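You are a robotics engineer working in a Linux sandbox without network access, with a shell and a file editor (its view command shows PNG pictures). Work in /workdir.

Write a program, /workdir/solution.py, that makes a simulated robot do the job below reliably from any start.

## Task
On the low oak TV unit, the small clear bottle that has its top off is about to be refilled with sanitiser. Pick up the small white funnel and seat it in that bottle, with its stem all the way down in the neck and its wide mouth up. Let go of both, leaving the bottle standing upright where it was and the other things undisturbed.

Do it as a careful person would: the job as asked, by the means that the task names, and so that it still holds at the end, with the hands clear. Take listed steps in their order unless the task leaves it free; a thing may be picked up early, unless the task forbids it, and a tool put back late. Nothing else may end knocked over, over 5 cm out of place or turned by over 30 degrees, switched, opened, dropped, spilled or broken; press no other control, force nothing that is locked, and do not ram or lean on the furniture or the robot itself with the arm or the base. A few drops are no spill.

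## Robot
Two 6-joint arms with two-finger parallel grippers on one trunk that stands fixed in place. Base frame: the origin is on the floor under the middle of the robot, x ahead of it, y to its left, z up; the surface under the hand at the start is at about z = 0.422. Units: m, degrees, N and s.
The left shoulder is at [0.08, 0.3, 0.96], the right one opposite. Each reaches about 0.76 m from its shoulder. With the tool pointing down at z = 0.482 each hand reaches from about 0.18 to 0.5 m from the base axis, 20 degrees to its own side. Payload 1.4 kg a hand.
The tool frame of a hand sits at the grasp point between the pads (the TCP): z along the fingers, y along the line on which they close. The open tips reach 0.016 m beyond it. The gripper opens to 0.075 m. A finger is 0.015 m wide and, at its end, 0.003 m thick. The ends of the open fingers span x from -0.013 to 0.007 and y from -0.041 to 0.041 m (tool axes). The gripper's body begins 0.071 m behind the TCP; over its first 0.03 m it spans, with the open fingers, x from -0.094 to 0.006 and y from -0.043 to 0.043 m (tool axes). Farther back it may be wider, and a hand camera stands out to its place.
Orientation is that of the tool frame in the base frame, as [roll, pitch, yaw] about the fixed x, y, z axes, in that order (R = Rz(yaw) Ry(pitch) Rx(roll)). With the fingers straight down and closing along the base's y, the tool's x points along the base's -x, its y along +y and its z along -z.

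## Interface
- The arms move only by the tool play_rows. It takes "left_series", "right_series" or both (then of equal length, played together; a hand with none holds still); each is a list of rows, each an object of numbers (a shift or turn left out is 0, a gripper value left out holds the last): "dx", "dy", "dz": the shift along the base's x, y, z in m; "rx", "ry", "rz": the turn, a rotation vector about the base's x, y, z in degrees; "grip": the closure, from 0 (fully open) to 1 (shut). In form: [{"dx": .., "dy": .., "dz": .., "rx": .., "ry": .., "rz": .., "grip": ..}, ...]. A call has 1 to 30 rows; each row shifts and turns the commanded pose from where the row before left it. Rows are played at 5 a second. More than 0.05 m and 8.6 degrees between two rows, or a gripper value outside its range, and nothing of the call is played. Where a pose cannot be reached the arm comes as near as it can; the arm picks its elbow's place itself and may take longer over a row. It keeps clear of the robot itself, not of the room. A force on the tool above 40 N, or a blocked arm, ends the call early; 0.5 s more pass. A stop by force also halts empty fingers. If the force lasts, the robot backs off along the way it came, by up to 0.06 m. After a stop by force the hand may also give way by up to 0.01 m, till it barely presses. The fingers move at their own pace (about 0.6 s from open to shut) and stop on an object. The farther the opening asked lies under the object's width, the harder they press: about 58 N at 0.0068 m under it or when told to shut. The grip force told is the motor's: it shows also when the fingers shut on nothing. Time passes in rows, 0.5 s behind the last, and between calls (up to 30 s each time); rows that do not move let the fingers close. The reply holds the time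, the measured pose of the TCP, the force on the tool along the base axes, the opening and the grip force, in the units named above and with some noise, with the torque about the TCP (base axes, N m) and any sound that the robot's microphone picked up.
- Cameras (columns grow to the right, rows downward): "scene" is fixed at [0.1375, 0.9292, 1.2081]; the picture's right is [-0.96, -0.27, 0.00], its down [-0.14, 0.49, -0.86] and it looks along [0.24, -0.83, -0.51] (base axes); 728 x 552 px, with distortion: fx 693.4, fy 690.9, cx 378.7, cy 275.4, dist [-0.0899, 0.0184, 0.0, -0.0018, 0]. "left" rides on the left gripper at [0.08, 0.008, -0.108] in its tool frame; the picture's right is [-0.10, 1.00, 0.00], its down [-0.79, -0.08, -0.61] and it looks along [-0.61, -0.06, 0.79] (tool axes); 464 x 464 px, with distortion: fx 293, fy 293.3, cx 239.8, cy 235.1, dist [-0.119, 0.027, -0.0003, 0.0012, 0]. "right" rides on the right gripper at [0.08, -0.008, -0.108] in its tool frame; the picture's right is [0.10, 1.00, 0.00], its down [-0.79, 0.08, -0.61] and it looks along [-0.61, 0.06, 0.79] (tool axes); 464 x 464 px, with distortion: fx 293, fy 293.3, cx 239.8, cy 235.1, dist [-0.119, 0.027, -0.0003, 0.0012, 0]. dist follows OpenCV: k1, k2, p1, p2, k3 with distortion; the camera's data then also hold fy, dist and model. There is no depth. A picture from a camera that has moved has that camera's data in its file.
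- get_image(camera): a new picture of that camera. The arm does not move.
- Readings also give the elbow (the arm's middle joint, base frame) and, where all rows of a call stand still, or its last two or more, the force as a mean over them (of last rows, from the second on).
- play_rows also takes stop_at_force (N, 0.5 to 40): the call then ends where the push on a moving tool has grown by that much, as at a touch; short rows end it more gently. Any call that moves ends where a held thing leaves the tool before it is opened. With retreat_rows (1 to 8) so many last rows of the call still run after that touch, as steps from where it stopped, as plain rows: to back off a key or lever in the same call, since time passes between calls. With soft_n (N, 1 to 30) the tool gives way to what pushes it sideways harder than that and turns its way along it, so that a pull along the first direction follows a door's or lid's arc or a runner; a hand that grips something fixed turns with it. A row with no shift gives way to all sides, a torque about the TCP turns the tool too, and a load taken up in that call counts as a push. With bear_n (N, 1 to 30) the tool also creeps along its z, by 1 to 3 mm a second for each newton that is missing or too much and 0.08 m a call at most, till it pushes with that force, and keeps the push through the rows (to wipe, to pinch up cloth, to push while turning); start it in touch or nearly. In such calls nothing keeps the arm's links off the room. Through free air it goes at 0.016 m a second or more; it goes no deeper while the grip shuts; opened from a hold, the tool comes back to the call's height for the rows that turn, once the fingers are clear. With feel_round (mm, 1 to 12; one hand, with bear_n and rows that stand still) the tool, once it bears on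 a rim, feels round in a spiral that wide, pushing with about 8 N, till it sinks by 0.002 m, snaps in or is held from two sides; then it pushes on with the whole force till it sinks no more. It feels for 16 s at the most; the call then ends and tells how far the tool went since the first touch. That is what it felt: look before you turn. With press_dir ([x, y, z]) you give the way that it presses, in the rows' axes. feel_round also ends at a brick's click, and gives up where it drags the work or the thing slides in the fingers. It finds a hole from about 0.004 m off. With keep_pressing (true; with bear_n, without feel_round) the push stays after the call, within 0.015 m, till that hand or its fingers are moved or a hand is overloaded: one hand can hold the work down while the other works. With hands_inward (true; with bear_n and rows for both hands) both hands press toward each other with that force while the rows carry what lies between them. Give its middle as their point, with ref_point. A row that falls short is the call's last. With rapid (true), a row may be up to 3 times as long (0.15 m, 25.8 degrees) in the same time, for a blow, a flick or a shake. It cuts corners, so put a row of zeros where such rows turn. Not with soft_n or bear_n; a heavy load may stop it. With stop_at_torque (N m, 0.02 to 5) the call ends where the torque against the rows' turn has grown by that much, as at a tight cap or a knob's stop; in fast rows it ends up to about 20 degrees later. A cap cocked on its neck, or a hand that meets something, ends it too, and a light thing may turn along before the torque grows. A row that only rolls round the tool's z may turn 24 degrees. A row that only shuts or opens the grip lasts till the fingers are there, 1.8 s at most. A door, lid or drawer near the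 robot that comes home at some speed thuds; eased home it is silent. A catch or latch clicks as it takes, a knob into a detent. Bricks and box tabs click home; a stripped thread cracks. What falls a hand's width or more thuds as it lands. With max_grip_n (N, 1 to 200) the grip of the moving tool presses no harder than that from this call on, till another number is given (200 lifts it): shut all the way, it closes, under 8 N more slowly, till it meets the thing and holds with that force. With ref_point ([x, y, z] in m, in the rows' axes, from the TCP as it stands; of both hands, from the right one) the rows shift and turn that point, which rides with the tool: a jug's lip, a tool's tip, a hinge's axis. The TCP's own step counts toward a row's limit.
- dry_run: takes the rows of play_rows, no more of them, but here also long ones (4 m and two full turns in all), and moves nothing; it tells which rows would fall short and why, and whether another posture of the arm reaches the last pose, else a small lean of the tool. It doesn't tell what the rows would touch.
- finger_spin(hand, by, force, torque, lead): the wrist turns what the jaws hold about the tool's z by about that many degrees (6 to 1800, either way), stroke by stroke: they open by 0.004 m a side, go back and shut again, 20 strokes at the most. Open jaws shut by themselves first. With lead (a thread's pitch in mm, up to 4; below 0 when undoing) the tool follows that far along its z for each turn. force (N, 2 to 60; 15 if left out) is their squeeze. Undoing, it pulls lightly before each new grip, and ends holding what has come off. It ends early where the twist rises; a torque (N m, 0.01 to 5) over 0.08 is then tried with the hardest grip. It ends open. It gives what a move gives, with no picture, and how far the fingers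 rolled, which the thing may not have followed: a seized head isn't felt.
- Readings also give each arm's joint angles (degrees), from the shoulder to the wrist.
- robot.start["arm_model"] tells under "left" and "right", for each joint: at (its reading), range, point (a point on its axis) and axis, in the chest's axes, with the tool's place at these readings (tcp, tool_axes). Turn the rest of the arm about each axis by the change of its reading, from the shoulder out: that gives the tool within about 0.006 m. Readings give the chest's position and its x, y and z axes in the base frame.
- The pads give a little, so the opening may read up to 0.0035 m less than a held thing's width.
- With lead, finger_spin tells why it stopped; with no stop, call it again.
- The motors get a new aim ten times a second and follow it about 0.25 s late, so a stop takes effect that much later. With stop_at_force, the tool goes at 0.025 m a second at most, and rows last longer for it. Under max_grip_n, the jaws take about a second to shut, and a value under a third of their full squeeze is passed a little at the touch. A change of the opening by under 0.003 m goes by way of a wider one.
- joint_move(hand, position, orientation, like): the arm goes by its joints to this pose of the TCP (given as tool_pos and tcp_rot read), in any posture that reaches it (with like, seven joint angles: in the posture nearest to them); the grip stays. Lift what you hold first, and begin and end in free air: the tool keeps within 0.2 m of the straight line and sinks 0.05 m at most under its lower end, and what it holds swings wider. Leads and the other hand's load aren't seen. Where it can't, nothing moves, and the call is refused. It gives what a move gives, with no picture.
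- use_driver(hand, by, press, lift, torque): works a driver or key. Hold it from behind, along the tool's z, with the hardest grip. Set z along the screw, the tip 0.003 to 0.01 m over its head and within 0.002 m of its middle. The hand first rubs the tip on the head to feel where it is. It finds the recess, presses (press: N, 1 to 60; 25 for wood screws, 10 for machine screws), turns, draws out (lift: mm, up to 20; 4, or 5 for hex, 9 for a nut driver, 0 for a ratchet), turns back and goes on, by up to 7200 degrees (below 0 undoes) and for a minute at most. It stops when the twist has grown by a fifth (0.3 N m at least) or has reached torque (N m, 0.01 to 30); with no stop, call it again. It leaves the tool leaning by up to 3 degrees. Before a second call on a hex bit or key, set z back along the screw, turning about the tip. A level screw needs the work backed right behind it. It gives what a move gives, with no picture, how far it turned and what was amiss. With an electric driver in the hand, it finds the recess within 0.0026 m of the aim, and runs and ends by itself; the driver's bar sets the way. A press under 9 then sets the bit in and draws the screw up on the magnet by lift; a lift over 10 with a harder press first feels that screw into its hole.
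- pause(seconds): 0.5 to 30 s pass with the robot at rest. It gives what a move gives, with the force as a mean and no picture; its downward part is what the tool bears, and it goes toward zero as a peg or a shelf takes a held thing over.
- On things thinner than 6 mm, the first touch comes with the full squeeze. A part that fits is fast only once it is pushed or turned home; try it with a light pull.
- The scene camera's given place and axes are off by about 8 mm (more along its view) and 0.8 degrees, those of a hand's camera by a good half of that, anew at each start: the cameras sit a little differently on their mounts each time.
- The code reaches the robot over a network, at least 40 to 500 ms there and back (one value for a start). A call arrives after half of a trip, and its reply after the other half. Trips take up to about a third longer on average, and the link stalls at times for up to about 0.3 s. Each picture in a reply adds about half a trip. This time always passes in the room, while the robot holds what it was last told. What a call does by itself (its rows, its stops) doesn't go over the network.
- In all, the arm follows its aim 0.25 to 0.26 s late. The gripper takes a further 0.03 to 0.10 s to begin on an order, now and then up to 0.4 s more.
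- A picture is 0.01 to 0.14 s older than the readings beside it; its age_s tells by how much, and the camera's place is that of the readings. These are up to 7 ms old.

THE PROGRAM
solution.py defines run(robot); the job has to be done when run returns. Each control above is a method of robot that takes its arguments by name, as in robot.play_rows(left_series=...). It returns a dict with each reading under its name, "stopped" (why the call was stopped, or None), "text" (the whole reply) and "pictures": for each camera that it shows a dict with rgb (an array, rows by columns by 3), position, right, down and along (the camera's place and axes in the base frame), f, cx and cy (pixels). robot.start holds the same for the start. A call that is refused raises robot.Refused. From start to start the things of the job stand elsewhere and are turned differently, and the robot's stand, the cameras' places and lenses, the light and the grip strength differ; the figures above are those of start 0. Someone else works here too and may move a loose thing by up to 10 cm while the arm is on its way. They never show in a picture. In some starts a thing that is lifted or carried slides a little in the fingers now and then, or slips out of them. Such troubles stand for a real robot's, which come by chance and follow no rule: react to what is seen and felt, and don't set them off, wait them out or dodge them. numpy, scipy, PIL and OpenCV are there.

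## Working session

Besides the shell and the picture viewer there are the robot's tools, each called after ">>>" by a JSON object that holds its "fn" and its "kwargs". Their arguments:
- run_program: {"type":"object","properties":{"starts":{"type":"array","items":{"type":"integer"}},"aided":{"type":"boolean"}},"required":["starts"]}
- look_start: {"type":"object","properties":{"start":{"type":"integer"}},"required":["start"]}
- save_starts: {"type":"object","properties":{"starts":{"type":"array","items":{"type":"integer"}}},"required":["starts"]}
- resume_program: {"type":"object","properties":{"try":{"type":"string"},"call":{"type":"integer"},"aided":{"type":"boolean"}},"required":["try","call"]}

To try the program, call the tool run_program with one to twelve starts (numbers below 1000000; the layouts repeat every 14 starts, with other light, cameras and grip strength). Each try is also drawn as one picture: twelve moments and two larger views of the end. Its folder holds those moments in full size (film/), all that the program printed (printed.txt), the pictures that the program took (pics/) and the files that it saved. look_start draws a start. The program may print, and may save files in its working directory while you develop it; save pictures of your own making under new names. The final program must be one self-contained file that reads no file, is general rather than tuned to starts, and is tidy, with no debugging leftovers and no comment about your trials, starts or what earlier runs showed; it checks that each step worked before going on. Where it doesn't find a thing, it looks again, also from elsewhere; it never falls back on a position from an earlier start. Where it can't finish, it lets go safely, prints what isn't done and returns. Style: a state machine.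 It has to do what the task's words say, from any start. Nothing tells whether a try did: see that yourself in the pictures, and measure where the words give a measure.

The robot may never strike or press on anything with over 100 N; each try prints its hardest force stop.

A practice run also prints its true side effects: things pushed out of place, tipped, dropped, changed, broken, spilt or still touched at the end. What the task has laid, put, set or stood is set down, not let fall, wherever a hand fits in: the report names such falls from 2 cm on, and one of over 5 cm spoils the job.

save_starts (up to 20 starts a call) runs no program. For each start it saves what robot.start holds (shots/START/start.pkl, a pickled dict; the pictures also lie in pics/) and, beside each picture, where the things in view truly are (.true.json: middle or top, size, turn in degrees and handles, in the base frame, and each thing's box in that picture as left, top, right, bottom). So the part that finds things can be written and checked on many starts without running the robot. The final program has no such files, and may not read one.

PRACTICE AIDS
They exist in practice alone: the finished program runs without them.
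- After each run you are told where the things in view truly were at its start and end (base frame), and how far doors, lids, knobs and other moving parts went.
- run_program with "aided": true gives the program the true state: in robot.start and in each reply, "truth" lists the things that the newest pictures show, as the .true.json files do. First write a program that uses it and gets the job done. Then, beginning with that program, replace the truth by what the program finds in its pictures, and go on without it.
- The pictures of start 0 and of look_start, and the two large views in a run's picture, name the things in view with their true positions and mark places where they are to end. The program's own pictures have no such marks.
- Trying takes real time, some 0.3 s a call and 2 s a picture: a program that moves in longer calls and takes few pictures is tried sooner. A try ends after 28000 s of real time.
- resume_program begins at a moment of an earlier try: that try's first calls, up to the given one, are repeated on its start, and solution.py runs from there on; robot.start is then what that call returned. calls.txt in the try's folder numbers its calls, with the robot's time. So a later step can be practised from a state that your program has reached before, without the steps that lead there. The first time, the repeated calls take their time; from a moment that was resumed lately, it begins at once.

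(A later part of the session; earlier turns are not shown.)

```bash
cd /workdir; cat src/d_arm.py src/e_room.py
```

```text
# ---------------------------------------------------------------- the arms

GRIP_FORCE = 6
ROW_TIME = 0.2

# One finger in the tool frame, in mm, with y counted outward from its pad.
FINGER_EDGES = (
    [(-4.2, 0, 15), (-9.7, 0, 9), (-16.9, 0, 0), (-23, 0, -9), (-29.2, 0, -19), (-35.2, 0, -28)],
    [(7, 4.5, 13), (7, 6, 5), (7, 7.5, -5), (7, 10.7, -15), (7, 15, -25), (7, 19.1, -35)],
)
FINGER_HULL = np.array([(7, 0, 16), (-5, 0, 16), (7, 4, 15), (7, 0, -62), (7, 28, -62), (-55, 0, -62)]) / 1000
FINGER_FRAME = np.vstack([FINGER_HULL[:3] * 1000] + [along_lines(chain, 4)[0] for chain in (
    [(7, 0, -62), (7, 0, 16), (-5, 0, 16), (-35, 0, -28), (-60, 0, -50), (-94, 0, -60), (-94, 20, -60),
     (-40, 35, -62), (7, 35, -62), (7, 17, -30), (7, 4, 15)],
    [(-40, 35, -62), (-20, 12, -20)])]) / 1000
# Balls (x, y, z, radius) round the gripper's body, its shaft, and the camera on its stalk.
HAND_BALLS = np.array(
    [(x, y, -86, 17) for x in (-8, -43, -80) for y in (-30, 0, 30)]
    + [(-43, 0, z, 31) for z in (-120, -150, -180)]
    + [(x, 0, -126, 9) for x in (0, 20, 40, 60)] + [(86, 0, -116, 24)]) / 1000


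def both_fingers(points, gap):
    moved = points + np.multiply.outer(gap, [[0, 0.5, 0]])
    return np.stack([moved, moved * [1, -1, 1]], -3)


class Stopped(Exception):
    """A move was refused or ended early by the robot."""


class Arm:
    """One arm: its kinematics, and moves that allow for the friction in its joints.

    Joint angles here are: bearing, upper arm from the vertical, elbow's bend, wrist's bend,
    wrist's side bend and roll. Tool axes are the true ones, which differ from those read by `skew`.
    """

    USUAL_LAG = np.radians([0.1, 0.75, 0.3, 0.45, 0.2, 0.3])  # a joint stops this far short of its aim

    def __init__(self, robot, name):
        self.robot, self.name = robot, name
        model = robot.start["arm_model"][name]
        moving = [0, 1, 3, 4, 5, 6]
        chest = np.array(robot.start["chest position"])
        points, tcp = np.array(model["point"])[moving] + chest, np.array(model["tcp"]) + chest
        tool = Rotation.from_matrix(np.array(model["tool_axes"]).T).as_matrix()
        wrist = points[5] + tool[:, 2] * ((points[4] - points[5]) @ tool[:, 2])
        self.base = at_height(points[0], points[1, 2])
        self.links = length(np.diff([self.base, *points[1:4], wrist], axis=0))
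        self.wrist = (wrist - tcp) @ tool
        self.skew = np.eye(3)
        at = self.solve(tcp, tool)[0]
        signs = np.sign(dot(self.chain(at)[3], np.array(model["axis"])[moving]))
        spans = np.radians(np.array(model["range"]) - np.array(model["at"])[:, None])[moving]
        self.limits = np.sort(at[:, None] + signs[:, None] * spans).T
        self.mount = None  # how far the camera sits from its given place, in the tool frame
        self.finger_views = []
        self.gripping_gap = 0.0
        self.read(robot.start)
        self.relax()
        view = View(robot.start["pictures"][name])
        self.camera_pos, self.camera_axes = (view.pos - self.pos) @ self.read_rot, self.read_rot.T @ view.axes

    def read(self, reply):
        self.pos = np.array(reply[self.name + "_tool_pos"], float)
        self.read_rot = Rotation.from_euler("xyz", reply[self.name + "_tcp_rot"], degrees=True).as_matrix()
        self.gap = reply[self.name + "_finger_gap"]

    def relax(self):
        """Take the joints to be at their aims, in the middle of their play."""
        self.aim, self.lag = self.joints, np.outer([-1, 1], self.USUAL_LAG)

    @property
    def rot(self):
        return self.read_rot @ self.skew

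    @property
    def joints(self):
        return self.solve(self.pos, self.rot)[0]

    def to_tool(self, pose):
        return Pose((pose.pos - self.pos) @ self.rot, pose.axis @ self.rot)

    def from_tool(self, pose):
        return Pose(self.pos + self.rot @ pose.pos, self.rot @ pose.axis)

    def solve(self, pos, rot):
        """Joint angles for tool poses, and the reach that is left at each."""
        rot = rot @ self.skew.T
        wrist = pos + rot @ self.wrist - self.base
        around = np.arctan2(wrist[..., 1], wrist[..., 0])
        ahead, side = bearing(around), bearing(around + np.pi / 2)
        z = rot[..., 2]
        pitch = np.arctan2(dot(z, ahead), z[..., 2]) % (2 * np.pi)
        side_bend = np.arcsin(np.clip(dot(z, side), -1, 1))
        level_y = unit(side - z * dot(z, side)[..., None])
        roll = np.arctan2(dot(np.cross(level_y, rot[..., 1]), z), dot(level_y, rot[..., 1]))
        offset, upper, fore, last = self.links
        out = dot(wrist, ahead) - offset - last * np.sin(pitch)
        rise = wrist[..., 2] - last * np.cos(pitch)
        span = np.hypot(out, rise)
        elbow = np.arccos(np.clip((span ** 2 - upper ** 2 - fore ** 2) / (2 * upper * fore), -1, 1))
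        shoulder = np.arctan2(out, rise) - np.arctan2(fore * np.sin(elbow), upper + fore * np.cos(elbow))
        joints = np.stack([around, shoulder, elbow, pitch - shoulder - elbow, side_bend, roll], -1)
        return joints, upper + fore - span

    def chain(self, joints):
        """Tool position and axes as they would be read, then the joints' places and axes."""
        around, shoulder, elbow, bend, side_bend, roll = np.moveaxis(joints, -1, 0)[..., None]
        ahead, side = bearing(around[..., 0]), bearing(around[..., 0] + np.pi / 2)
        places = [self.base + 0 * ahead]
        for link, pitch in zip(self.links, (np.pi / 2, shoulder, shoulder + elbow, shoulder + elbow + bend)):
            way = ahead * np.sin(pitch) + UP * np.cos(pitch)
            places.append(places[-1] + link * way)
        z = way * np.cos(side_bend) + side * np.sin(side_bend)
        level_y = side * np.cos(side_bend) - way * np.sin(side_bend)
        y = level_y * np.cos(roll) + np.cross(z, level_y) * np.sin(roll)
        rot = np.stack([np.cross(y, z), y, z], -1)
        axes = [UP + 0 * ahead, side, side, side, np.cross(way, side), z]
        return places[-1] - rot @ self.wrist, rot, np.stack(places + places[-1:], -2), np.stack(axes, -2)

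    def can_take(self, joints, spare):
        margin = np.radians(4)
        return (spare > 0.002) & np.all((joints > self.limits[0] + margin) & (joints < self.limits[1] - margin), -1)

    def balls(self, joints, gap, held=None):
        """Centres and radii of balls that cover the fingers, the hand, a held funnel and the forearm."""
        pos, rot, places, axes = self.chain(joints)
        fingers = both_fingers(FINGER_FRAME, gap + np.zeros(len(pos))).reshape(len(pos), -1, 3)
        solid = np.vstack([HAND_BALLS] + ([np.r_[held.pos - 0.018 * held.axis, 0.03]] if held else []))
        hand = [pos[:, None] + part @ np.swapaxes(rot @ self.skew, 1, 2) for part in (fingers, solid[:, :3])]
        elbow, bend, wrist = (places[:, k] for k in (2, 3, 4))
        motor = wrist - 0.058 * axes[:, 4]
        links = [motor, (motor + bend) / 2] + [bend + (elbow - bend) * share for share in (0, 0.2, 0.4, 0.6)]
        radii = np.r_[np.zeros(fingers.shape[1]), solid[:, 3], np.full(len(links), 0.045)]
        return np.concatenate(hand + [np.stack(links, 1)], 1), radii

    def line(self, pos, rot, start=None):
        """Joint angles along a straight move, and whether the arm can make it."""
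        start_pos, start_rot = start or (self.pos, self.rot)
        shares = np.linspace(0, 1, 9)[:, None]
        rots = turn(shares * Rotation.from_matrix(rot @ start_rot.T).as_rotvec()) @ start_rot
        joints, spare = self.solve(start_pos + shares * (pos - start_pos), rots)
        return joints, self.can_take(joints, spare)[1:].all()

    def play(self, rows, **options):
        for first in range(0, len(rows), 30):
            try:
                reply = self.robot.play_rows(**{self.name + "_series": rows[first:first + 30]}, **options)
            except self.robot.Refused as refusal:
                self.relax()
                raise Stopped(str(refusal)) from refusal
            self.read(reply)
            if reply["stopped"]:
                self.relax()
                raise Stopped(reply["stopped"])

    def follow(self, path, speed):
        """Move along a path of joint angles, aiming each joint ahead by what it will lag."""
        path = np.vstack([self.joints, path])
        pos, rot = self.chain(path)[:2]
        turned = Rotation.from_matrix(rot[1:] @ np.swapaxes(rot[:-1], -1, -2)).magnitude()
        times = np.r_[0, np.cumsum(np.maximum(length(np.diff(pos, axis=0)) / speed, turned / np.radians(25)))]
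        moments = np.linspace(0, times[-1], 2 + int(times[-1] / ROW_TIME))
        steps = np.column_stack([np.interp(moments, times, angles) for angles in path.T])
        aims, lead = [self.aim], self.aim - self.joints
        for before, after in zip(steps, steps[1:]):
            lead = np.clip(lead + np.clip(6 * (after - before), -self.USUAL_LAG * 2, self.USUAL_LAG * 2), *self.lag)
            aims.append(after + lead)
        pos, rot = self.chain(np.array(aims))[:2]
        turns = Rotation.from_matrix(rot[1:] @ np.swapaxes(rot[:-1], -1, -2)).as_rotvec(degrees=True)
        rows = [dict(zip(("dx", "dy", "dz", "rx", "ry", "rz"), row))
                for row in np.hstack([np.diff(pos, axis=0), turns]).tolist()]
        self.aim = aims[-1]
        self.play(rows + [{"dx": 0.0}] * 2)
        trace("follow", move=self.chain(path[-1])[0] - self.chain(path[0])[0], miss=self.pos - self.chain(path[-1])[0], jm=np.degrees(self.joints - path[-1]) / 1000, lag=np.degrees(self.aim - self.joints) / 1000)
        self.learn_lag((lead == self.lag) & (np.abs(steps[-1] - steps[-2]) > 1e-4))

    def learn_lag(self, pressed):
        """Adjust the play of each joint to how far it has come to rest from its aim."""
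        lag = self.aim - self.joints
        low, high = self.lag + 0.3 * pressed * (lag - self.lag)
        half = np.clip((high - low) / 2, 0.4 * self.USUAL_LAG, 2 * self.USUAL_LAG)
        middle = (low + high) / 2 + 0.3 * (pressed * (lag - self.lag)).sum(axis=0)
        self.lag = np.clip(middle, lag - half, lag + half) + np.outer([-1, 1], half)

    def move(self, pos, rot=None, speed=0.04):
        path, possible = self.line(pos, self.rot if rot is None else rot)
        if possible:
            self.follow(path, speed)
        return possible

    def trim(self, point, target, ways, tolerance=0.0007):
        """Bring a point that rides with the tool to a target, along two ways, by the wrist, which sticks least."""
        local = (point - self.pos) @ self.rot
        for _ in range(5):
            point = self.pos + self.rot @ local
            miss = (target - point) @ ways
            if length(miss) < tolerance:
                break
            places, axes = self.chain(self.joints)[2:]
            reach = np.cross(axes[3:5], point - places[3:5]) @ ways
            change = np.linalg.solve(reach @ reach.T + 4e-4 * np.eye(2), reach @ miss)
            self.follow(self.joints + np.r_[0, 0, 0, change, 0], 0.02)

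    def set_fingers(self, gap):
        self.play([{"grip": 1 - gap / OPEN_GAP}] + [{"dx": 0.0}] * 3, max_grip_n=GRIP_FORCE)

    def shut(self):
        self.set_fingers(0.0)
        self.play([{"dx": 0.0}] * 5)
        self.gripping_gap = self.gap

    def holds_something(self):
        self.play([{"dx": 0.0}] * 5)
        return self.gap > max(0.0015, 0.6 * self.gripping_gap)

    def look(self):
        """A picture from this hand, with the camera put where it truly is and the hand blanked."""
        view = View(self.robot.get_image(camera=self.name)["pictures"][self.name])
        self.read_rot = view.axes @ self.camera_axes.T
        self.pos = view.pos - self.read_rot @ self.camera_pos
        view.pos, view.axes = self.camera_pos, self.camera_axes
        if self.gap > 0.06 and len(self.finger_views) < 4:
            self.finger_views.append(finger_scores(view, self.gap))
            scores = np.sum(self.finger_views, axis=0)
            self.mount = MOUNT_SHIFTS[scores > scores.max() - 0.01 * len(self.finger_views)].mean(axis=0)
        view.pos = view.pos + self.mount
        for finger in both_fingers(FINGER_HULL, self.gap):
            view.blank(finger)
        view.blank(lattice([0.007, -0.06], [-0.075, 0.075], [-0.062, -0.1]))
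        view.pos, view.axes = self.pos + self.rot @ view.pos, self.rot @ view.axes
        return view

    def level(self, view, seen, true=UP):
        """Correct the tool's axes and the view by a seen direction whose true one is known."""
        fix = turn(turn_onto(seen, true)) if degrees_between(seen, true) < 10 else np.eye(3)
        self.skew = self.read_rot.T @ fix @ self.rot
        view.pos, view.axes = self.pos + fix @ (view.pos - self.pos), fix @ view.axes
        return lambda pose: Pose(self.pos + fix @ (pose.pos - self.pos), fix @ pose.axis)


MOUNT_SHIFTS = lattice(np.arange(-10, 10.1, 1), np.arange(-8, 8.1, 0.5), np.arange(-13, 13.1, 1)) / 1000


def finger_scores(view, gap):
    """How well the fingers' edges fit a picture, given in the tool frame, for each shift of the camera."""
    brightness = view.rgb.mean(axis=2)
    scores = 0
    for edge, outward in zip(FINGER_EDGES, (-1, 1)):
        for points, side in zip(both_fingers(along_lines(edge, 2)[0] / 1000, gap), (1, -1)):
            pixels = view.project(points - MOUNT_SHIFTS[:, None])
            across = unit(view.project(points + [0, 0.001 * side * outward, 0]) - view.project(points))
            inner, outer = sample(view.rgb, pixels - across), sample(view.rgb, pixels + across)
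            dark = (sample(brightness, pixels - 4 * across) < 90) & (sample(view.wood, pixels - 4 * across) < 0.5)
            contrast = length(outer - inner)
            scores += (dark * contrast / (contrast + 25)).mean(axis=1) / 4
    return scores - 0.01 * dot(MOUNT_SHIFTS, MOUNT_SHIFTS) / 0.006 ** 2


# ---------------------------------------------------------------- the room

Sighting = namedtuple("Sighting", "kind score pose first_pos pink")
Post = namedtuple("Post", "top radius")  # an upright cylinder that is to be kept clear of

STANCES = [STANDING, UPSIDE_DOWN] + [lying(angle) for angle in np.arange(24) * np.pi / 12]
PINK = 0.033  # a bottle whose top is pinker than this has its cap on


def sightings(view):
    found = {"funnel": scan(view, FUNNEL, STANCES), "bottle": scan(view, BOTTLE, [BOTTLE_STANDING]),
             "pump": scan_pump(view)}
    return [Sighting(kind, score, pose, pose.pos, cap_pinkness(view, pose))
            for kind in found for score, pose in found[kind][:5]]


def turned_with(view, pos, turns):
    """Where a place that the view shows lies at its height, if the camera is truly turned so."""
    rays = (pos - view.pos) @ np.swapaxes(turns, -1, -2)
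    return view.pos + rays * (pos - view.pos)[..., 2:] / rays[..., 2:]


def alike(a, b):
    return a.kind == b.kind and a.pose.axis @ b.pose.axis > 0.85


def register(views):
    """Turn each view till what it shows falls on what the others show, since no camera is quite true."""
    vectors = lattice(*[np.radians(np.arange(-7, 7.1, 0.7))] * 3)
    turns = turn(vectors)
    seen = [sightings(view) for view in views]
    fixes = [np.eye(3)] * len(views)
    for spread in (0.04, 0.025, 0.016, 0.016):
        for i, view in enumerate(views):
            scores = -60 * dot(vectors, vectors) * length(view.pos - np.r_[np.mean(TABLE_AREA, axis=0), TABLE_Z]) ** 2
            for s in seen[i]:
                places = turned_with(view, s.first_pos, turns)
                for others in seen[:i] + seen[i + 1:]:
                    votes = [(o.score - 0.5) * np.exp(-(length(places - o.pose.pos) / spread) ** 2)
                             for o in others if alike(s, o)]
                    scores += (s.score - 0.5) * np.max(votes + [0 * scores], axis=0)
            fixes[i] = turns[scores.argmax()]
            seen[i] = [s._replace(pose=Pose(turned_with(view, s.first_pos, fixes[i]), s.pose.axis)) for s in seen[i]]
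    for view, fix in zip(views, fixes):
        view.axes = fix @ view.axes
    return sum(seen, [])


class Room:
    """What stands on the table, put together from several pictures."""

    def __init__(self, views):
        groups = self._group(register(views))
        drift = np.median([s.pose.pos - s.first_pos for group in groups for s in group] or [0 * UP], axis=0)
        for view in views:
            view.pos = view.pos - drift
        self.wall = find_wall(views)
        self.funnel, self.bottle, self.posts = None, None, []
        taken = []
        for group in groups:
            kind, axis = group[0].kind, unit(np.sum([s.pose.axis for s in group], axis=0))
            pos = np.mean([s.pose.pos for s in group], axis=0) - drift
            if any(length((pos - other) * LEVEL) < 0.028 for other in taken):
                continue
            taken.append(pos)
            if kind == "pump":
                self.posts += [Post(at_height(pos, TABLE_Z + 0.2), 0.045), Post(at_height(pos, TABLE_Z + 0.25), 0.035)]
            elif kind == "funnel":
                self.funnel = self.funnel or Pose(at_height(pos, group[0].pose.pos[2]), axis)
            elif not self.bottle and np.median([s.pink for s in group if s.pink is not None] or [1]) < PINK:
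                self.bottle = Pose(pos, UP)
            else:
                self.posts.append(Post(pos + UP * 0.033, 0.018))

    @staticmethod
    def _group(seen):
        """Sightings of one thing from different sides, the surest things first."""
        groups = []
        for s in sorted(seen, key=lambda s: -s.score):
            for group in groups:
                if alike(s, group[0]) and length(s.pose.pos - group[0].pose.pos) < 0.022:
                    group.append(s)
                    break
            else:
                groups.append([s])
        sure = [group for group in groups if len(group) > 1 and group[0].score > 0.62]
        return sorted(sure, key=lambda group: -sum(s.score - 0.5 for s in group))

    def shift(self, by):
        by = by * LEVEL
        self.posts = [Post(top + by, radius) for top, radius in self.posts]
        self.bottle = self.bottle and Pose(self.bottle.pos + by, self.bottle.axis)
        self.wall = self.wall and (self.wall[0], self.wall[1] + self.wall[0] @ by)

    def clearance(self, centres, radii, spare_bottle=True):
        """The least gap between each set of balls and the wall, the trunk and the things."""
        x, z = centres[..., 0], centres[..., 2]
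        gaps = [np.maximum(x - 0.14, np.abs(z - 0.86) - 0.07), length(centres * LEVEL) - 0.11]
        if self.wall:
            gaps.append(self.wall[1] - centres @ self.wall[0])
        for top, radius in self.posts + ([Post(self.bottle.pos, 0.016)] if spare_bottle and self.bottle else []):
            beside, above = length((centres - top) * LEVEL) - radius, z - top[2]
            gaps.append(np.hypot(np.maximum(beside, 0), np.maximum(above, 0)))
        return (np.min(gaps, axis=0) - radii).min(axis=-1)
```

```bash
cd /workdir; cat src/f_plan.py
```

```text
# ---------------------------------------------------------------- grips and plans

SPINS = np.radians(np.arange(0, 360, 4.0))
STAND_OFF = 0.085  # from a place of work to where the hand first looks at it
FINGER_LINE = unit(np.array([0.3, 0.0, 0.95]))  # the way the fingers point, in the tool frame
WALL_SLOPE = np.radians(32)  # of the funnel's wall near the rim, from its axis
STOP_COST = 10  # what putting the funnel down on the way weighs against awkward poses

# A way to hold the funnel: its pose in the tool frame, the fingers' opening round it, and what speaks against it.
Grip = namedtuple("Grip", "hold opening cost seats")
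Leg = namedtuple("Leg", "arm grip target")  # an arm grips the funnel so and takes it there


def across_rim(slant, depth, cost):
    """Both fingers outside the rim, so far beyond it and leaning so far from the funnel's axis."""
    middle = np.array([0.001, 0.0, 0.016]) - depth * FINGER_LINE
    return Grip(Pose(middle, np.array([-np.sin(slant), 0.0, -np.cos(slant)])), 0.061, cost, True)


def on_wall(slant, side):
    """One finger in the mouth and one outside, leaning so far along the wall."""
    down_wall, outward = np.array([np.sin(slant), 0.0, np.cos(slant)]), np.array([0.0, side, 0.0])
    sine, cosine = np.sin(WALL_SLOPE), np.cos(WALL_SLOPE)
    middle = np.array([0.001, 0.0, 0.016]) - 0.011 * FINGER_LINE - FUNNEL_RADIUS * (cosine * outward - sine * down_wall)
    return Grip(Pose(middle, -cosine * down_wall - sine * outward), 0.022, 3 + (slant - 0.3) ** 2 * 4, True)


def on_stem(slant):
    """Both fingertips on the stem."""
    axis = np.array([-np.sin(slant), 0.0, -np.cos(slant)])
    return Grip(Pose(np.array([0.001, 0.0, 0.016]) - 0.0045 * FINGER_LINE + 0.035 * axis, axis), 0.019, 4, False)


GRIPS = ([across_rim(slant, 0.014, 0) for slant in np.radians(np.arange(10, 62, 4))]
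         + [across_rim(slant, 0.008, 1.5) for slant in np.radians(np.arange(-30, 135, 6))]
         + [on_wall(slant, side) for slant in np.radians(np.arange(-12, 50, 10)) for side in (1, -1)]
         + [on_stem(slant) for slant in np.radians(np.arange(100, 285, 12))])


def seated_in(bottle):
    return Pose(bottle.pos + bottle.axis * SEAT, bottle.axis)


def on_table(funnel):
    return funnel.pos[2] < TABLE_Z + BOTTLE_HEIGHT - 0.015


def way_out(rot):
    """The direction in which the hand leaves a place: between straight up and straight back."""
    return unit(UP - rot[..., 2])


def tool_poses(room, arm, grips, target, spins=SPINS):
    """For each grip, the tool's poses round the axis of a funnel at the target, and how awkward each is."""
    frames = np.array([frame_along(grip.hold.axis).T for grip in grips])
    rots = frame_along(target.axis) @ turn(spins[:, None] * UP) @ frames[:, None]
    pos = target.pos - np.einsum("gsij,gj->gsi", rots, [grip.hold.pos for grip in grips])
    openings = np.array([[grip.opening] for grip in grips])
    upward = rots[..., 2, :]
    fingers = (upward * [1, 0, 1]) @ FINGER_FRAME.T - np.abs(upward[..., 1:2]) * (FINGER_FRAME[:, 1] + openings[..., None] / 2)
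    body = upward @ HAND_BALLS[:, :3].T - HAND_BALLS[:, 3] - 0.008
    over_table = pos[..., 2] + np.minimum(fingers.min(axis=-1), body.min(axis=-1)) - TABLE_Z
    camera_rise = np.degrees(np.arcsin(unit(pos + rots @ arm.camera_pos - target.pos)[..., 2]))
    able = (over_table > 0) & (upward[..., 2] < -0.3)
    if not on_table(target):
        able &= (camera_rise > -5) & (camera_rise < 55) & np.array([[grip.seats] for grip in grips])
    joints, spare = arm.solve(pos[able], rots[able])
    back_joints, back_spare = arm.solve(pos[able] + STAND_OFF * way_out(rots[able]), rots[able])
    reached = arm.can_take(joints, spare) & arm.can_take(back_joints, back_spare)
    able[able] = reached
    costs = np.full(able.shape, np.inf)
    if able.any():
        joints, spare, rise = joints[reached], spare[reached], camera_rise[able]
        gap = np.minimum(room.clearance(*arm.balls(joints, openings[np.nonzero(able)[0], 0]), on_table(target)),
                         room.clearance(*arm.balls(back_joints[reached], OPEN_GAP)) + 0.005)
        wants = [(0.035 - spare) / 0.015, (0.05 - gap) / 0.016, (0.012 - over_table[able]) / 0.005,
                 np.abs(joints[:, 4]) / 0.8, np.abs(joints[:, 5]) / 2, (15 - rise) / 15,
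                 (rise - 30) / 20 * (not on_table(target))]
        costs[able] = np.where(gap > 0.008, np.sum(np.maximum(wants, 0) ** 2, axis=0), np.inf)
    return pos, rots, costs


def best_pose(room, arm, grip, target):
    """The least awkward tool pose for the target, or None."""
    pos, rots, costs = (values[0] for values in tool_poses(room, arm, [grip], target))
    return (pos[costs.argmin()], rots[costs.argmin()]) if np.isfinite(costs.min()) else None


def resting_places(room):
    """Ways to put the funnel down on the table, clear of the things and of the front edge."""
    away, wall = room.wall
    along = np.cross(UP, away)
    things = np.array([post.top for post in room.posts] + [room.bottle.pos]) * LEVEL
    spots = lattice(wall - TABLE_DEPTH + np.array([0.07, 0.105, 0.14]),
                    np.arange((things @ along).min() + 0.04, (things @ along).max() + 0.02, 0.035)) @ [away, along]
    spots = spots[length(spots[:, None] - things).min(axis=1) > 0.07]
    stances = [STANDING] + [lying(angle) for angle in np.arange(12) * np.pi / 6]
    return [Pose(spot + stance.pos + 0.02 * stance.axis * LEVEL, stance.axis) for spot in spots for stance in stances]


def tipped(place):
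    """The funnel on its rim, turned up just so far that it will roll over into the lying pose."""
    dip = np.radians(18)
    return Pose(at_height(place.pos, TABLE_Z + FUNNEL_RADIUS * np.cos(dip)),
                unit(place.axis * LEVEL) * np.cos(dip) - UP * np.sin(dip))


def plan(room, arms, first_arm=None, holding=None):
    """The first leg of the easiest way to the bottle, with stops on the table where no grip serves both ends."""
    options = [(arm, grip) for arm in arms for grip in GRIPS]
    dislike = np.array([grip.cost for _, grip in options])

    def costs(target):
        return np.concatenate([tool_poses(room, arm, GRIPS, target, SPINS[::2])[2].min(axis=1) for arm in arms])

    if holding:
        firsts, at_start = [(first_arm, holding)], np.zeros(1)
    else:
        firsts = options
        at_start = dislike + costs(room.funnel) + [0 if first_arm in (arm, None) else np.inf for arm, _ in options]
    if at_start.min() == np.inf:
        return None

    def first_leg(target, at_target):
        return at_start + (tool_poses(room, first_arm, [holding], target)[2].min() if holding else at_target)

    targets = [seated_in(room.bottle)]
    table = [costs(targets[0])]
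    if first_leg(targets[0], table[0]).min() > STOP_COST + at_start.min() + table[0].min() + 2:
        targets += resting_places(room)
        table += [costs(target) for target in targets[1:]]
    table = np.array(table)
    legs = (dislike + table[:, None] + table).min(axis=-1) + STOP_COST
    rest = np.r_[0, np.full(len(targets) - 1, np.inf)]
    for _ in range(3):
        rest = np.minimum(rest, (legs + rest).min(axis=1))
    ends = list(zip(targets, table, rest))
    if not holding.seats if holding else room.funnel.axis[2] < 0:
        ends += [(tipped(place), costs(tipped(place)), cost) for place, _, cost in ends if place.axis[2] < 0.8]
    total = np.array([first_leg(target, at_target) + cost for target, at_target, cost in ends])
    end, option = np.unravel_index(total.argmin(), total.shape)
    trace("cost", total=round(total.min(), 1), rest=round(ends[end][2], 1))
    return Leg(*firsts[option], ends[end][0]) if np.isfinite(total.min()) else None
```

```bash
cd /workdir; cat src/g_job.py
```

```text
# ---------------------------------------------------------------- the job

# Where each hand looks over the table from, as (x, y, z, heading, tilt); it waits at the first.
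LOOKOUTS = {
    "left": [(0.31, 0.33, 0.80, -35, 0), (0.42, 0.10, 0.78, -20, 5), (0.33, 0.02, 0.78, 0, -8)],
    "right": [(0.28, -0.30, 0.80, 40, 0), (0.36, -0.10, 0.78, 25, 0), (0.46, -0.02, 0.78, 20, 10)],
}
SURE, PLAIN = 0.55, 0.8  # shares of a fit's edges that the picture must show, and that leave no doubt
FULL_DEPTH = FUNNEL_HEIGHT - SEAT  # of a seated funnel's tip in the neck
AIM_OFF = (0.0, 0.0015, -0.0015, 0.0, 0.003, -0.003)  # tried in turn along the line of sight, where the camera is least sure
MOST_STATES = 90


def lookout(arm, number):
    *pos, heading, tilt = LOOKOUTS[arm.name][number]
    return np.array(pos), Rotation.from_euler("yz", [180 - tilt, heading], degrees=True).as_matrix()


def track(view, shape, expected, rivals=(), hidden_by=None):
    """A thing's pose, about where it is expected or else at a rival guess, and the share of edges that agree."""
    steps = np.arange(-0.009, 0.0091, 0.001)
    shifts = lattice(steps, steps, [0.0]) @ frame_along(unit(expected.pos - view.pos)).T

    def fits_from(guess):
        scores = match(view, shape, guess, shifts, on_wood=False, hidden_by=hidden_by)
        return [fit(view, shape, Pose(guess.pos + shift, guess.axis), 0.008, 5.0, hidden_by, reaches)
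                for shift in (0 * UP, shifts[scores.argmax()]) for reaches in (WIDE_SEARCH, NARROW_SEARCH)]

    fits = fits_from(expected)
    if max(agree for _, agree in fits) < PLAIN:
        fits += [(pose, agree - 0.06) for guess in rivals for pose, agree in fits_from(guess)]
    pose, agree = max(fits, key=lambda f: f[1])
    trace("track", view=view, shape=shape, pose=pose, agree=agree, expected=expected)
    return pose, agree


def track_funnel(view, expected, pivot=None):
    """The funnel's pose, if it is about where it is expected or has swung round the pivot; else None."""
    steps = np.radians([-42, -28, -14, 0, 14, 28, 42])
    swings = turn(lattice(steps, steps, [0.0]) @ frame_along(expected.axis).T)
    rivals = [] if pivot is None else [Pose(pivot + s @ (expected.pos - pivot), s @ expected.axis) for s in swings]
    pose, agree = track(view, FUNNEL, expected, rivals)
    return pose if agree > SURE else None


def track_bottle(view, top, hidden_by):
    """The pose of the upright bottle with its top about there, or None. Its clear neck is easily misjudged."""
    rivals = [Pose(top + UP * rise, UP) for rise in (-0.012, -0.006, 0.006, 0.012)]
    pose, agree = track(view, BOTTLE, Pose(top, UP), rivals, hidden_by)
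    return pose if agree > SURE else None


def search(view, shape, expected, span, hidden_by=None):
    """Fits of a thing on the table within the span of where it is expected, the best first."""
    area = (expected.pos[:2] - span, expected.pos[:2] + span)
    fits = []
    for yaw in [0] if abs(expected.axis[2]) > 0.9 else [-0.25, 0, 0.25]:
        for rise in (-0.012, 0, 0.012):
            stance = Pose(UP * (expected.pos[2] + rise), turn(UP * yaw) @ expected.axis)
            fits += [fit(view, shape, guess, hidden_by=hidden_by) for _, guess in scan(view, shape, [stance], area, 0.35)[:2]]
    fits.sort(key=lambda f: -f[1])
    trace("find_near", view=view, shape=shape, pose=fits and fits[0][0], agree=fits[0][1] if fits else 0, expected=expected)
    return fits


def find_funnel(view, expected):
    return next((pose for pose, agree in search(view, FUNNEL, expected, 0.05) if agree > SURE), None)


def find_bottle(view, expected, hidden_by):
    for pose, _ in search(view, BOTTLE, Pose(expected.pos, UP), 0.045, hidden_by)[:3]:
        bottle = track_bottle(view, pose.pos, hidden_by)
        if bottle and (cap_pinkness(view, bottle) or 0) < PINK:
            return bottle
    return None


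def level_by_bottles(arm, view):
    """Square a hand's axes and its view by the small bottles in the picture."""
    guesses = [pose for _, pose in scan(view, BOTTLE, [BOTTLE_STANDING])[:3]]
    fits = [fit(view, BOTTLE, guess, reaches=(3, 2, 1.5, 1.5)) for guess in guesses]
    axes = [pose.axis for pose, agree in fits if agree > 0.5 and degrees_between(pose.axis, UP) < 9]
    arm.level(view, unit(sum(axes, 0.5 * UP)))


def settled(funnel):
    """The funnel in the nearest of the ways in which it can rest on the table."""
    x, y, z = funnel.axis
    stance = STANDING if z > 0.8 else UPSIDE_DOWN if z < -0.5 else lying(np.arctan2(y, x))
    return Pose(funnel.pos * LEVEL + stance.pos, stance.axis)


def is_seated(funnel, bottle):
    offset = funnel.pos - bottle.pos
    beside = length(offset - funnel.axis * (offset @ funnel.axis))
    return offset @ bottle.axis < SEAT + 0.006 and beside < 0.008 and degrees_between(funnel.axis, bottle.axis) < 15


class Job:
    """The state machine. Each state is a method that gives the next state."""

    def __init__(self, robot):
        self.robot = robot
        self.arms = [Arm(robot, "left"), Arm(robot, "right")]
        self.arm = self.arms[0]  # the one at work
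        self.room = None
        self.leg = None
        self.funnel = None  # its pose as the working hand saw it before gripping it
        self.held = None  # its pose in the tool frame while it is gripped
        self.gripped_at = None  # the tool's pose when it gripped
        self.doubted = None  # where the funnel was mapped when the hand last found it elsewhere
        self.dead_ends = 0  # times in a row that no plan was found
        self.missed_entries = 0
        self.outcome = "Not done: the funnel is not seated in the bottle."

    def run(self):
        state = self.survey
        for count in range(MOST_STATES + 3):
            trace("state", name=state.__name__, job=self)
            try:
                state = state() if count < MOST_STATES else self.give_up()
            except Stopped:
                trace("stopped", why=_tb.format_exc()[-200:])
                state = self.recover
            if state is None:
                break
        print(self.outcome)

    # ------------------------------------------------------------ moves

    def travel(self, arm, pos, rot):
        """Go up, across and down, as low as the things on the table allow."""
        if length(pos - arm.pos) < 0.05 and Rotation.from_matrix(rot @ arm.rot.T).magnitude() < 0.3 and arm.move(pos, rot):
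            return
        options = []
        for height in (0.61, 0.66, 0.72, 0.78):
            start, end = (at_height(p, max(p[2], height)) for p in (arm.pos, pos))
            rise, can_rise = arm.line(start, arm.rot)
            sink, can_sink = arm.line(pos, rot, (end, rot))
            across = np.linspace(rise[-1], sink[0], 20)
            gap = self.room.clearance(*arm.balls(across, OPEN_GAP, self.held)).min() if self.room else height - 0.78
            options.append((can_rise and can_sink, min(gap, 0.035) - 0.04 * height, np.vstack([rise, across, sink])))
        arm.follow(max(options, key=lambda option: option[:2])[2], 0.08 if self.held else 0.12)

    def stand_off(self, pos, rot):
        self.travel(self.arm, pos + STAND_OFF * way_out(rot), rot)

    def park(self, arm):
        self.travel(arm, *lookout(arm, 0))

    def bring(self, hold, target, offset):
        """Move straight till the hold is at the target plus the offset, unless that takes a large turn."""
        arm = self.arm
        fix = turn_onto(arm.rot @ hold.axis, target.axis)
        rot = turn(fix) @ arm.rot
        return length(fix) < np.radians(12) and arm.move(target.pos + offset - rot @ hold.pos, rot)

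    def back_off(self):
        arm = self.arm
        arm.move(arm.pos + (0.035 * UP if self.held else -0.022 * arm.rot @ FINGER_LINE))
        arm.move(arm.pos + 0.06 * way_out(arm.rot))

    def let_go(self):
        self.held = None
        self.arm.set_fingers(self.leg.grip.opening if self.leg else OPEN_GAP)
        self.back_off()
        self.arm.set_fingers(OPEN_GAP)

    def lower_stem(self, depth, neck):
        return self.arm.move(self.arm.pos + (neck - self.stem()) * LEVEL - UP * (depth - self.depth()), speed=0.015)

    def centre_stem(self, neck):
        self.arm.trim(self.stem(), neck, np.eye(3)[:, :2])

    # ------------------------------------------------------------ sights

    def see_held(self, view):
        """Measure anew how the funnel sits in the fingers."""
        funnel = track_funnel(view, self.arm.from_tool(self.held), pivot=self.arm.pos)
        if funnel:
            self.held = self.arm.to_tool(funnel)
        return funnel

    def see_neck(self):
        """Measure funnel and bottle in one picture; tells whether both were found."""
        view = self.arm.look()
        funnel = self.see_held(view)
        bottle = funnel and track_bottle(view, self.room.bottle.pos, funnel)
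        self.room.bottle = bottle or self.room.bottle
        trace("neck", depth=round(self.depth() * 1000, 1), miss=self.stem() - self.room.bottle.pos)
        return bool(bottle)

    def note_funnel(self, view, funnel):
        """Keep the funnel's pose, and square the hand's axes by the way it rests on the table."""
        if on_table(funnel):
            funnel = self.arm.level(view, funnel.axis, settled(funnel).axis)(funnel)
        self.funnel, self.room.funnel = funnel, settled(funnel) if on_table(funnel) else funnel

    def depth(self):
        """How far the held funnel's tip is below the top of the neck."""
        return FUNNEL_HEIGHT - (self.arm.from_tool(self.held).pos - self.room.bottle.pos)[2]

    def tilt(self):
        return degrees_between(self.arm.rot @ self.held.axis, self.room.bottle.axis)

    def stem(self):
        """The point of the held funnel's stem that is nearest to the top of the neck."""
        funnel = self.arm.from_tool(self.held)
        return funnel.pos - funnel.axis * (FUNNEL_HEIGHT - max(self.depth(), 0))

    def neck(self):
        """The point that the stem is aimed at."""
        sight = unit((self.room.bottle.pos - self.arm.pos - self.arm.rot @ self.arm.camera_pos) * LEVEL)
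        return self.room.bottle.pos + sight * AIM_OFF[self.missed_entries % len(AIM_OFF)]

    # ------------------------------------------------------------ states

    def survey(self):
        """Look over the table from both hands and the fixed camera."""
        arms = sorted(self.arms, key=lambda arm: arm is not self.arm)
        views = []
        for number in range(2 + min(self.dead_ends, 1)):
            for arm in arms:
                self.travel(arm, *lookout(arm, number))
                views.append(arm.look())
                level_by_bottles(arm, views[-1])
                if number:
                    self.park(arm)
        views.append(View(self.robot.get_image(camera="scene")["pictures"]["scene"]))
        self.room = Room(views)
        trace("room", room=self.room, views=views)
        return self.choose

    def choose(self):
        """Plan the next leg: which hand, which grip, and where to."""
        room = self.room
        missing = [name for name, thing in (("funnel", room.funnel), ("open bottle", room.bottle), ("wall", room.wall))
                   if not thing]
        holding = (self.arm, self.leg.grip._replace(hold=self.held)) if self.held else ()
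        leg = None if missing else plan(room, self.arms, *holding)
        trace("plan", leg=leg)
        if not leg:
            why = f"the {missing[0]} was not found" if missing else "no hand can take it there"
            self.outcome = f"Not done: the funnel is not seated in the bottle, as {why}."
            self.dead_ends += 1
            return self.give_up if self.dead_ends > 3 else self.put_back if self.held else self.survey
        self.leg, self.dead_ends = leg, 0
        if leg.arm is not self.arm:
            self.park(self.arm)
            self.arm = leg.arm
        return self.carry if self.held else self.approach

    def approach(self):
        """Bring the open hand near the funnel and find it from there."""
        arm, room = self.arm, self.room
        mapped = room.funnel
        self.stand_off(*best_pose(room, arm, self.leg.grip, mapped))
        view = arm.look()
        funnel = find_funnel(view, mapped)
        if not funnel:
            return self.survey
        self.note_funnel(view, funnel)
        confirmed = self.doubted is not None and length(mapped.pos - self.doubted) < 0.015
        if length((room.funnel.pos - mapped.pos) * LEVEL) > 0.025 and not confirmed:
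            self.doubted = mapped.pos
            return self.survey
        room.shift(room.funnel.pos - mapped.pos)
        return self.reach

    def reach(self):
        """Bring the fingers round the funnel, looking on the way."""
        arm, room = self.arm, self.room
        leg = plan(room, self.arms, arm)
        trace("plan", leg=leg)
        if not leg:
            return self.choose
        self.leg = leg
        pos, rot = best_pose(room, arm, leg.grip, room.funnel)
        self.stand_off(pos, rot)
        arm.set_fingers(leg.grip.opening)
        for offset in (STAND_OFF * way_out(rot), 0.05 * way_out(rot), -0.022 * rot @ FINGER_LINE, 0 * UP):
            moved = self.bring(leg.grip.hold, self.funnel, offset)
            view = arm.look()
            funnel = moved and track_funnel(view, self.funnel)
            if not funnel:
                self.let_go()
                return self.survey
            self.note_funnel(view, funnel)
        return self.grip

    def grip(self):
        """Centre the fingers on the funnel, close them lightly, lift it and see that it comes along."""
        arm, hold = self.arm, self.leg.grip.hold
        for _ in range(3):
            miss = arm.to_tool(self.funnel).pos - hold.pos
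            trace("grip", miss=miss)
            if np.all(np.abs(miss) < [0.0025, 0.001, 0.003]):
                break
            if abs(miss[2]) > 0.003:
                arm.move(arm.pos + arm.rot @ miss, speed=0.02)
            arm.trim(arm.from_tool(hold).pos, self.funnel.pos, arm.rot[:, :2])
            self.funnel = track_funnel(arm.look(), self.funnel) or self.funnel
        self.held, self.gripped_at = arm.to_tool(self.funnel), (arm.pos, arm.rot)
        arm.shut()
        trace("shut", gap=arm.gap)
        if not arm.holds_something():
            return self.recover
        arm.move(arm.pos + UP * 0.02)
        if not self.see_held(arm.look()) or length(self.held.pos - hold.pos) > 0.014:
            arm.move(self.gripped_at[0])
            self.let_go()
            return self.survey
        return self.carry

    def carry(self):
        """Take the funnel to just before its target, and look at both from there."""
        arm, room = self.arm, self.room
        target = self.leg.target if on_table(self.leg.target) else seated_in(room.bottle)
        goal = best_pose(room, arm, self.leg.grip._replace(hold=self.held), target)
        if goal is None:
            return self.choose
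        self.stand_off(*goal)
        view = arm.look()
        funnel = self.see_held(view)
        if not funnel:
            return self.put_back if arm.holds_something() else self.recover
        if on_table(target):
            level_by_bottles(arm, view)
            return self.set_down
        bottle = find_bottle(view, room.bottle, funnel)
        if not bottle:
            return self.put_back
        bottle = arm.level(view, bottle.axis)(bottle)
        elsewhere = length((bottle.pos - room.bottle.pos) * LEVEL) > 0.025
        room.bottle = bottle
        return self.choose if elsewhere else self.align

    def align(self):
        """Hold the funnel upright, a finger's width over the neck."""
        for depth in (-0.03, -0.014, -0.014, -0.014):
            if not (self.bring(self.held, seated_in(self.room.bottle), UP * (FULL_DEPTH - depth)) and self.see_neck()):
                return self.recover
            if depth > -0.02 and self.tilt() < 3:
                break
        return self.centre

    def centre(self):
        """Bring the tip of the stem to just over the middle of the neck."""
        for depth, tolerance in ((-0.007, 0.0025), (-0.002, 0.0013)):
            for attempt in range(4):
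                if attempt == 0 or self.depth() < depth - 0.003:
                    self.lower_stem(depth, self.neck())
                self.centre_stem(self.neck())
                if not self.see_neck() or self.tilt() > 6:
                    return self.withdraw
                if length((self.stem() - self.neck()) * LEVEL) < tolerance:
                    break
            else:
                return self.withdraw
        return self.insert

    def insert(self):
        """Lower the stem down the neck, seeing at each step that it is inside, and let go at the bottom."""
        neck, top, last = self.neck(), self.room.bottle.pos, FULL_DEPTH - 0.0015
        for depth in (0.0045, 0.012, last, last, last):
            if not (self.lower_stem(depth, neck) and self.see_neck()):
                break
            if self.depth() < 0.0025 or length((self.stem() - self.room.bottle.pos) * LEVEL) > 0.005:
                break
            if self.depth() > last - 0.002 and length((self.room.bottle.pos - top) * LEVEL) < 0.004:
                self.let_go()
                return self.check
            self.centre_stem(neck)
        self.room.bottle = Pose(top, UP)
        return self.withdraw

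    def withdraw(self):
        """Lift the stem clear of the neck, to aim again."""
        self.missed_entries += 1
        self.arm.move(self.arm.pos + UP * max(0.015 + self.depth(), 0.003))
        return self.align if self.missed_entries % 4 and self.see_neck() else self.recover

    def set_down(self):
        """Put the funnel on the table, for a new grip or for the other hand."""
        reading_error = (self.funnel.pos - self.room.funnel.pos)[2]
        for height in (0.03, 0.01, -0.001):
            if not (self.bring(self.held, self.leg.target, UP * (reading_error + height)) and self.see_held(self.arm.look())):
                return self.recover
        self.let_go()
        return self.survey

    def put_back(self):
        """Put the funnel down where it was picked up, to look again with empty hands."""
        pos, rot = self.gripped_at
        self.stand_off(pos, rot)
        for offset in (0.02 * UP, 0 * UP):
            self.arm.move(pos + offset, rot)
        self.let_go()
        return self.survey

    def check(self):
        """See, from up to three places, that the funnel sits deep and upright in the standing bottle."""
        arm, room = self.arm, self.room
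        room.funnel = None
        for _ in range(3):
            view = arm.look()
            bottle = find_bottle(view, room.bottle, seated_in(room.bottle))
            funnel = bottle and track_funnel(view, seated_in(bottle), pivot=bottle.pos)
            trace("check", funnel=funnel, bottle=bottle)
            if funnel and is_seated(funnel, bottle) and degrees_between(bottle.axis, UP) < 8:
                return self.finish
            room.funnel = funnel or room.funnel
            arm.move(arm.pos - 0.01 * way_out(arm.rot))
        return self.choose if room.funnel else self.survey

    def recover(self):
        """Get clear after a stop or a failed step, and go on with or without the funnel."""
        if self.held and self.arm.holds_something():
            self.back_off()
            return self.choose
        at_neck = self.held and length(self.stem() - self.room.bottle.pos) < 0.03
        self.let_go()
        return self.check if at_neck else self.survey

    def finish(self):
        self.outcome = "Done: the funnel is seated in the bottle."
        self.park(self.arm)

    def give_up(self):
        if self.held:
            self.put_back()
        self.park(self.arm)


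def run(robot):
    Job(robot).run()
```

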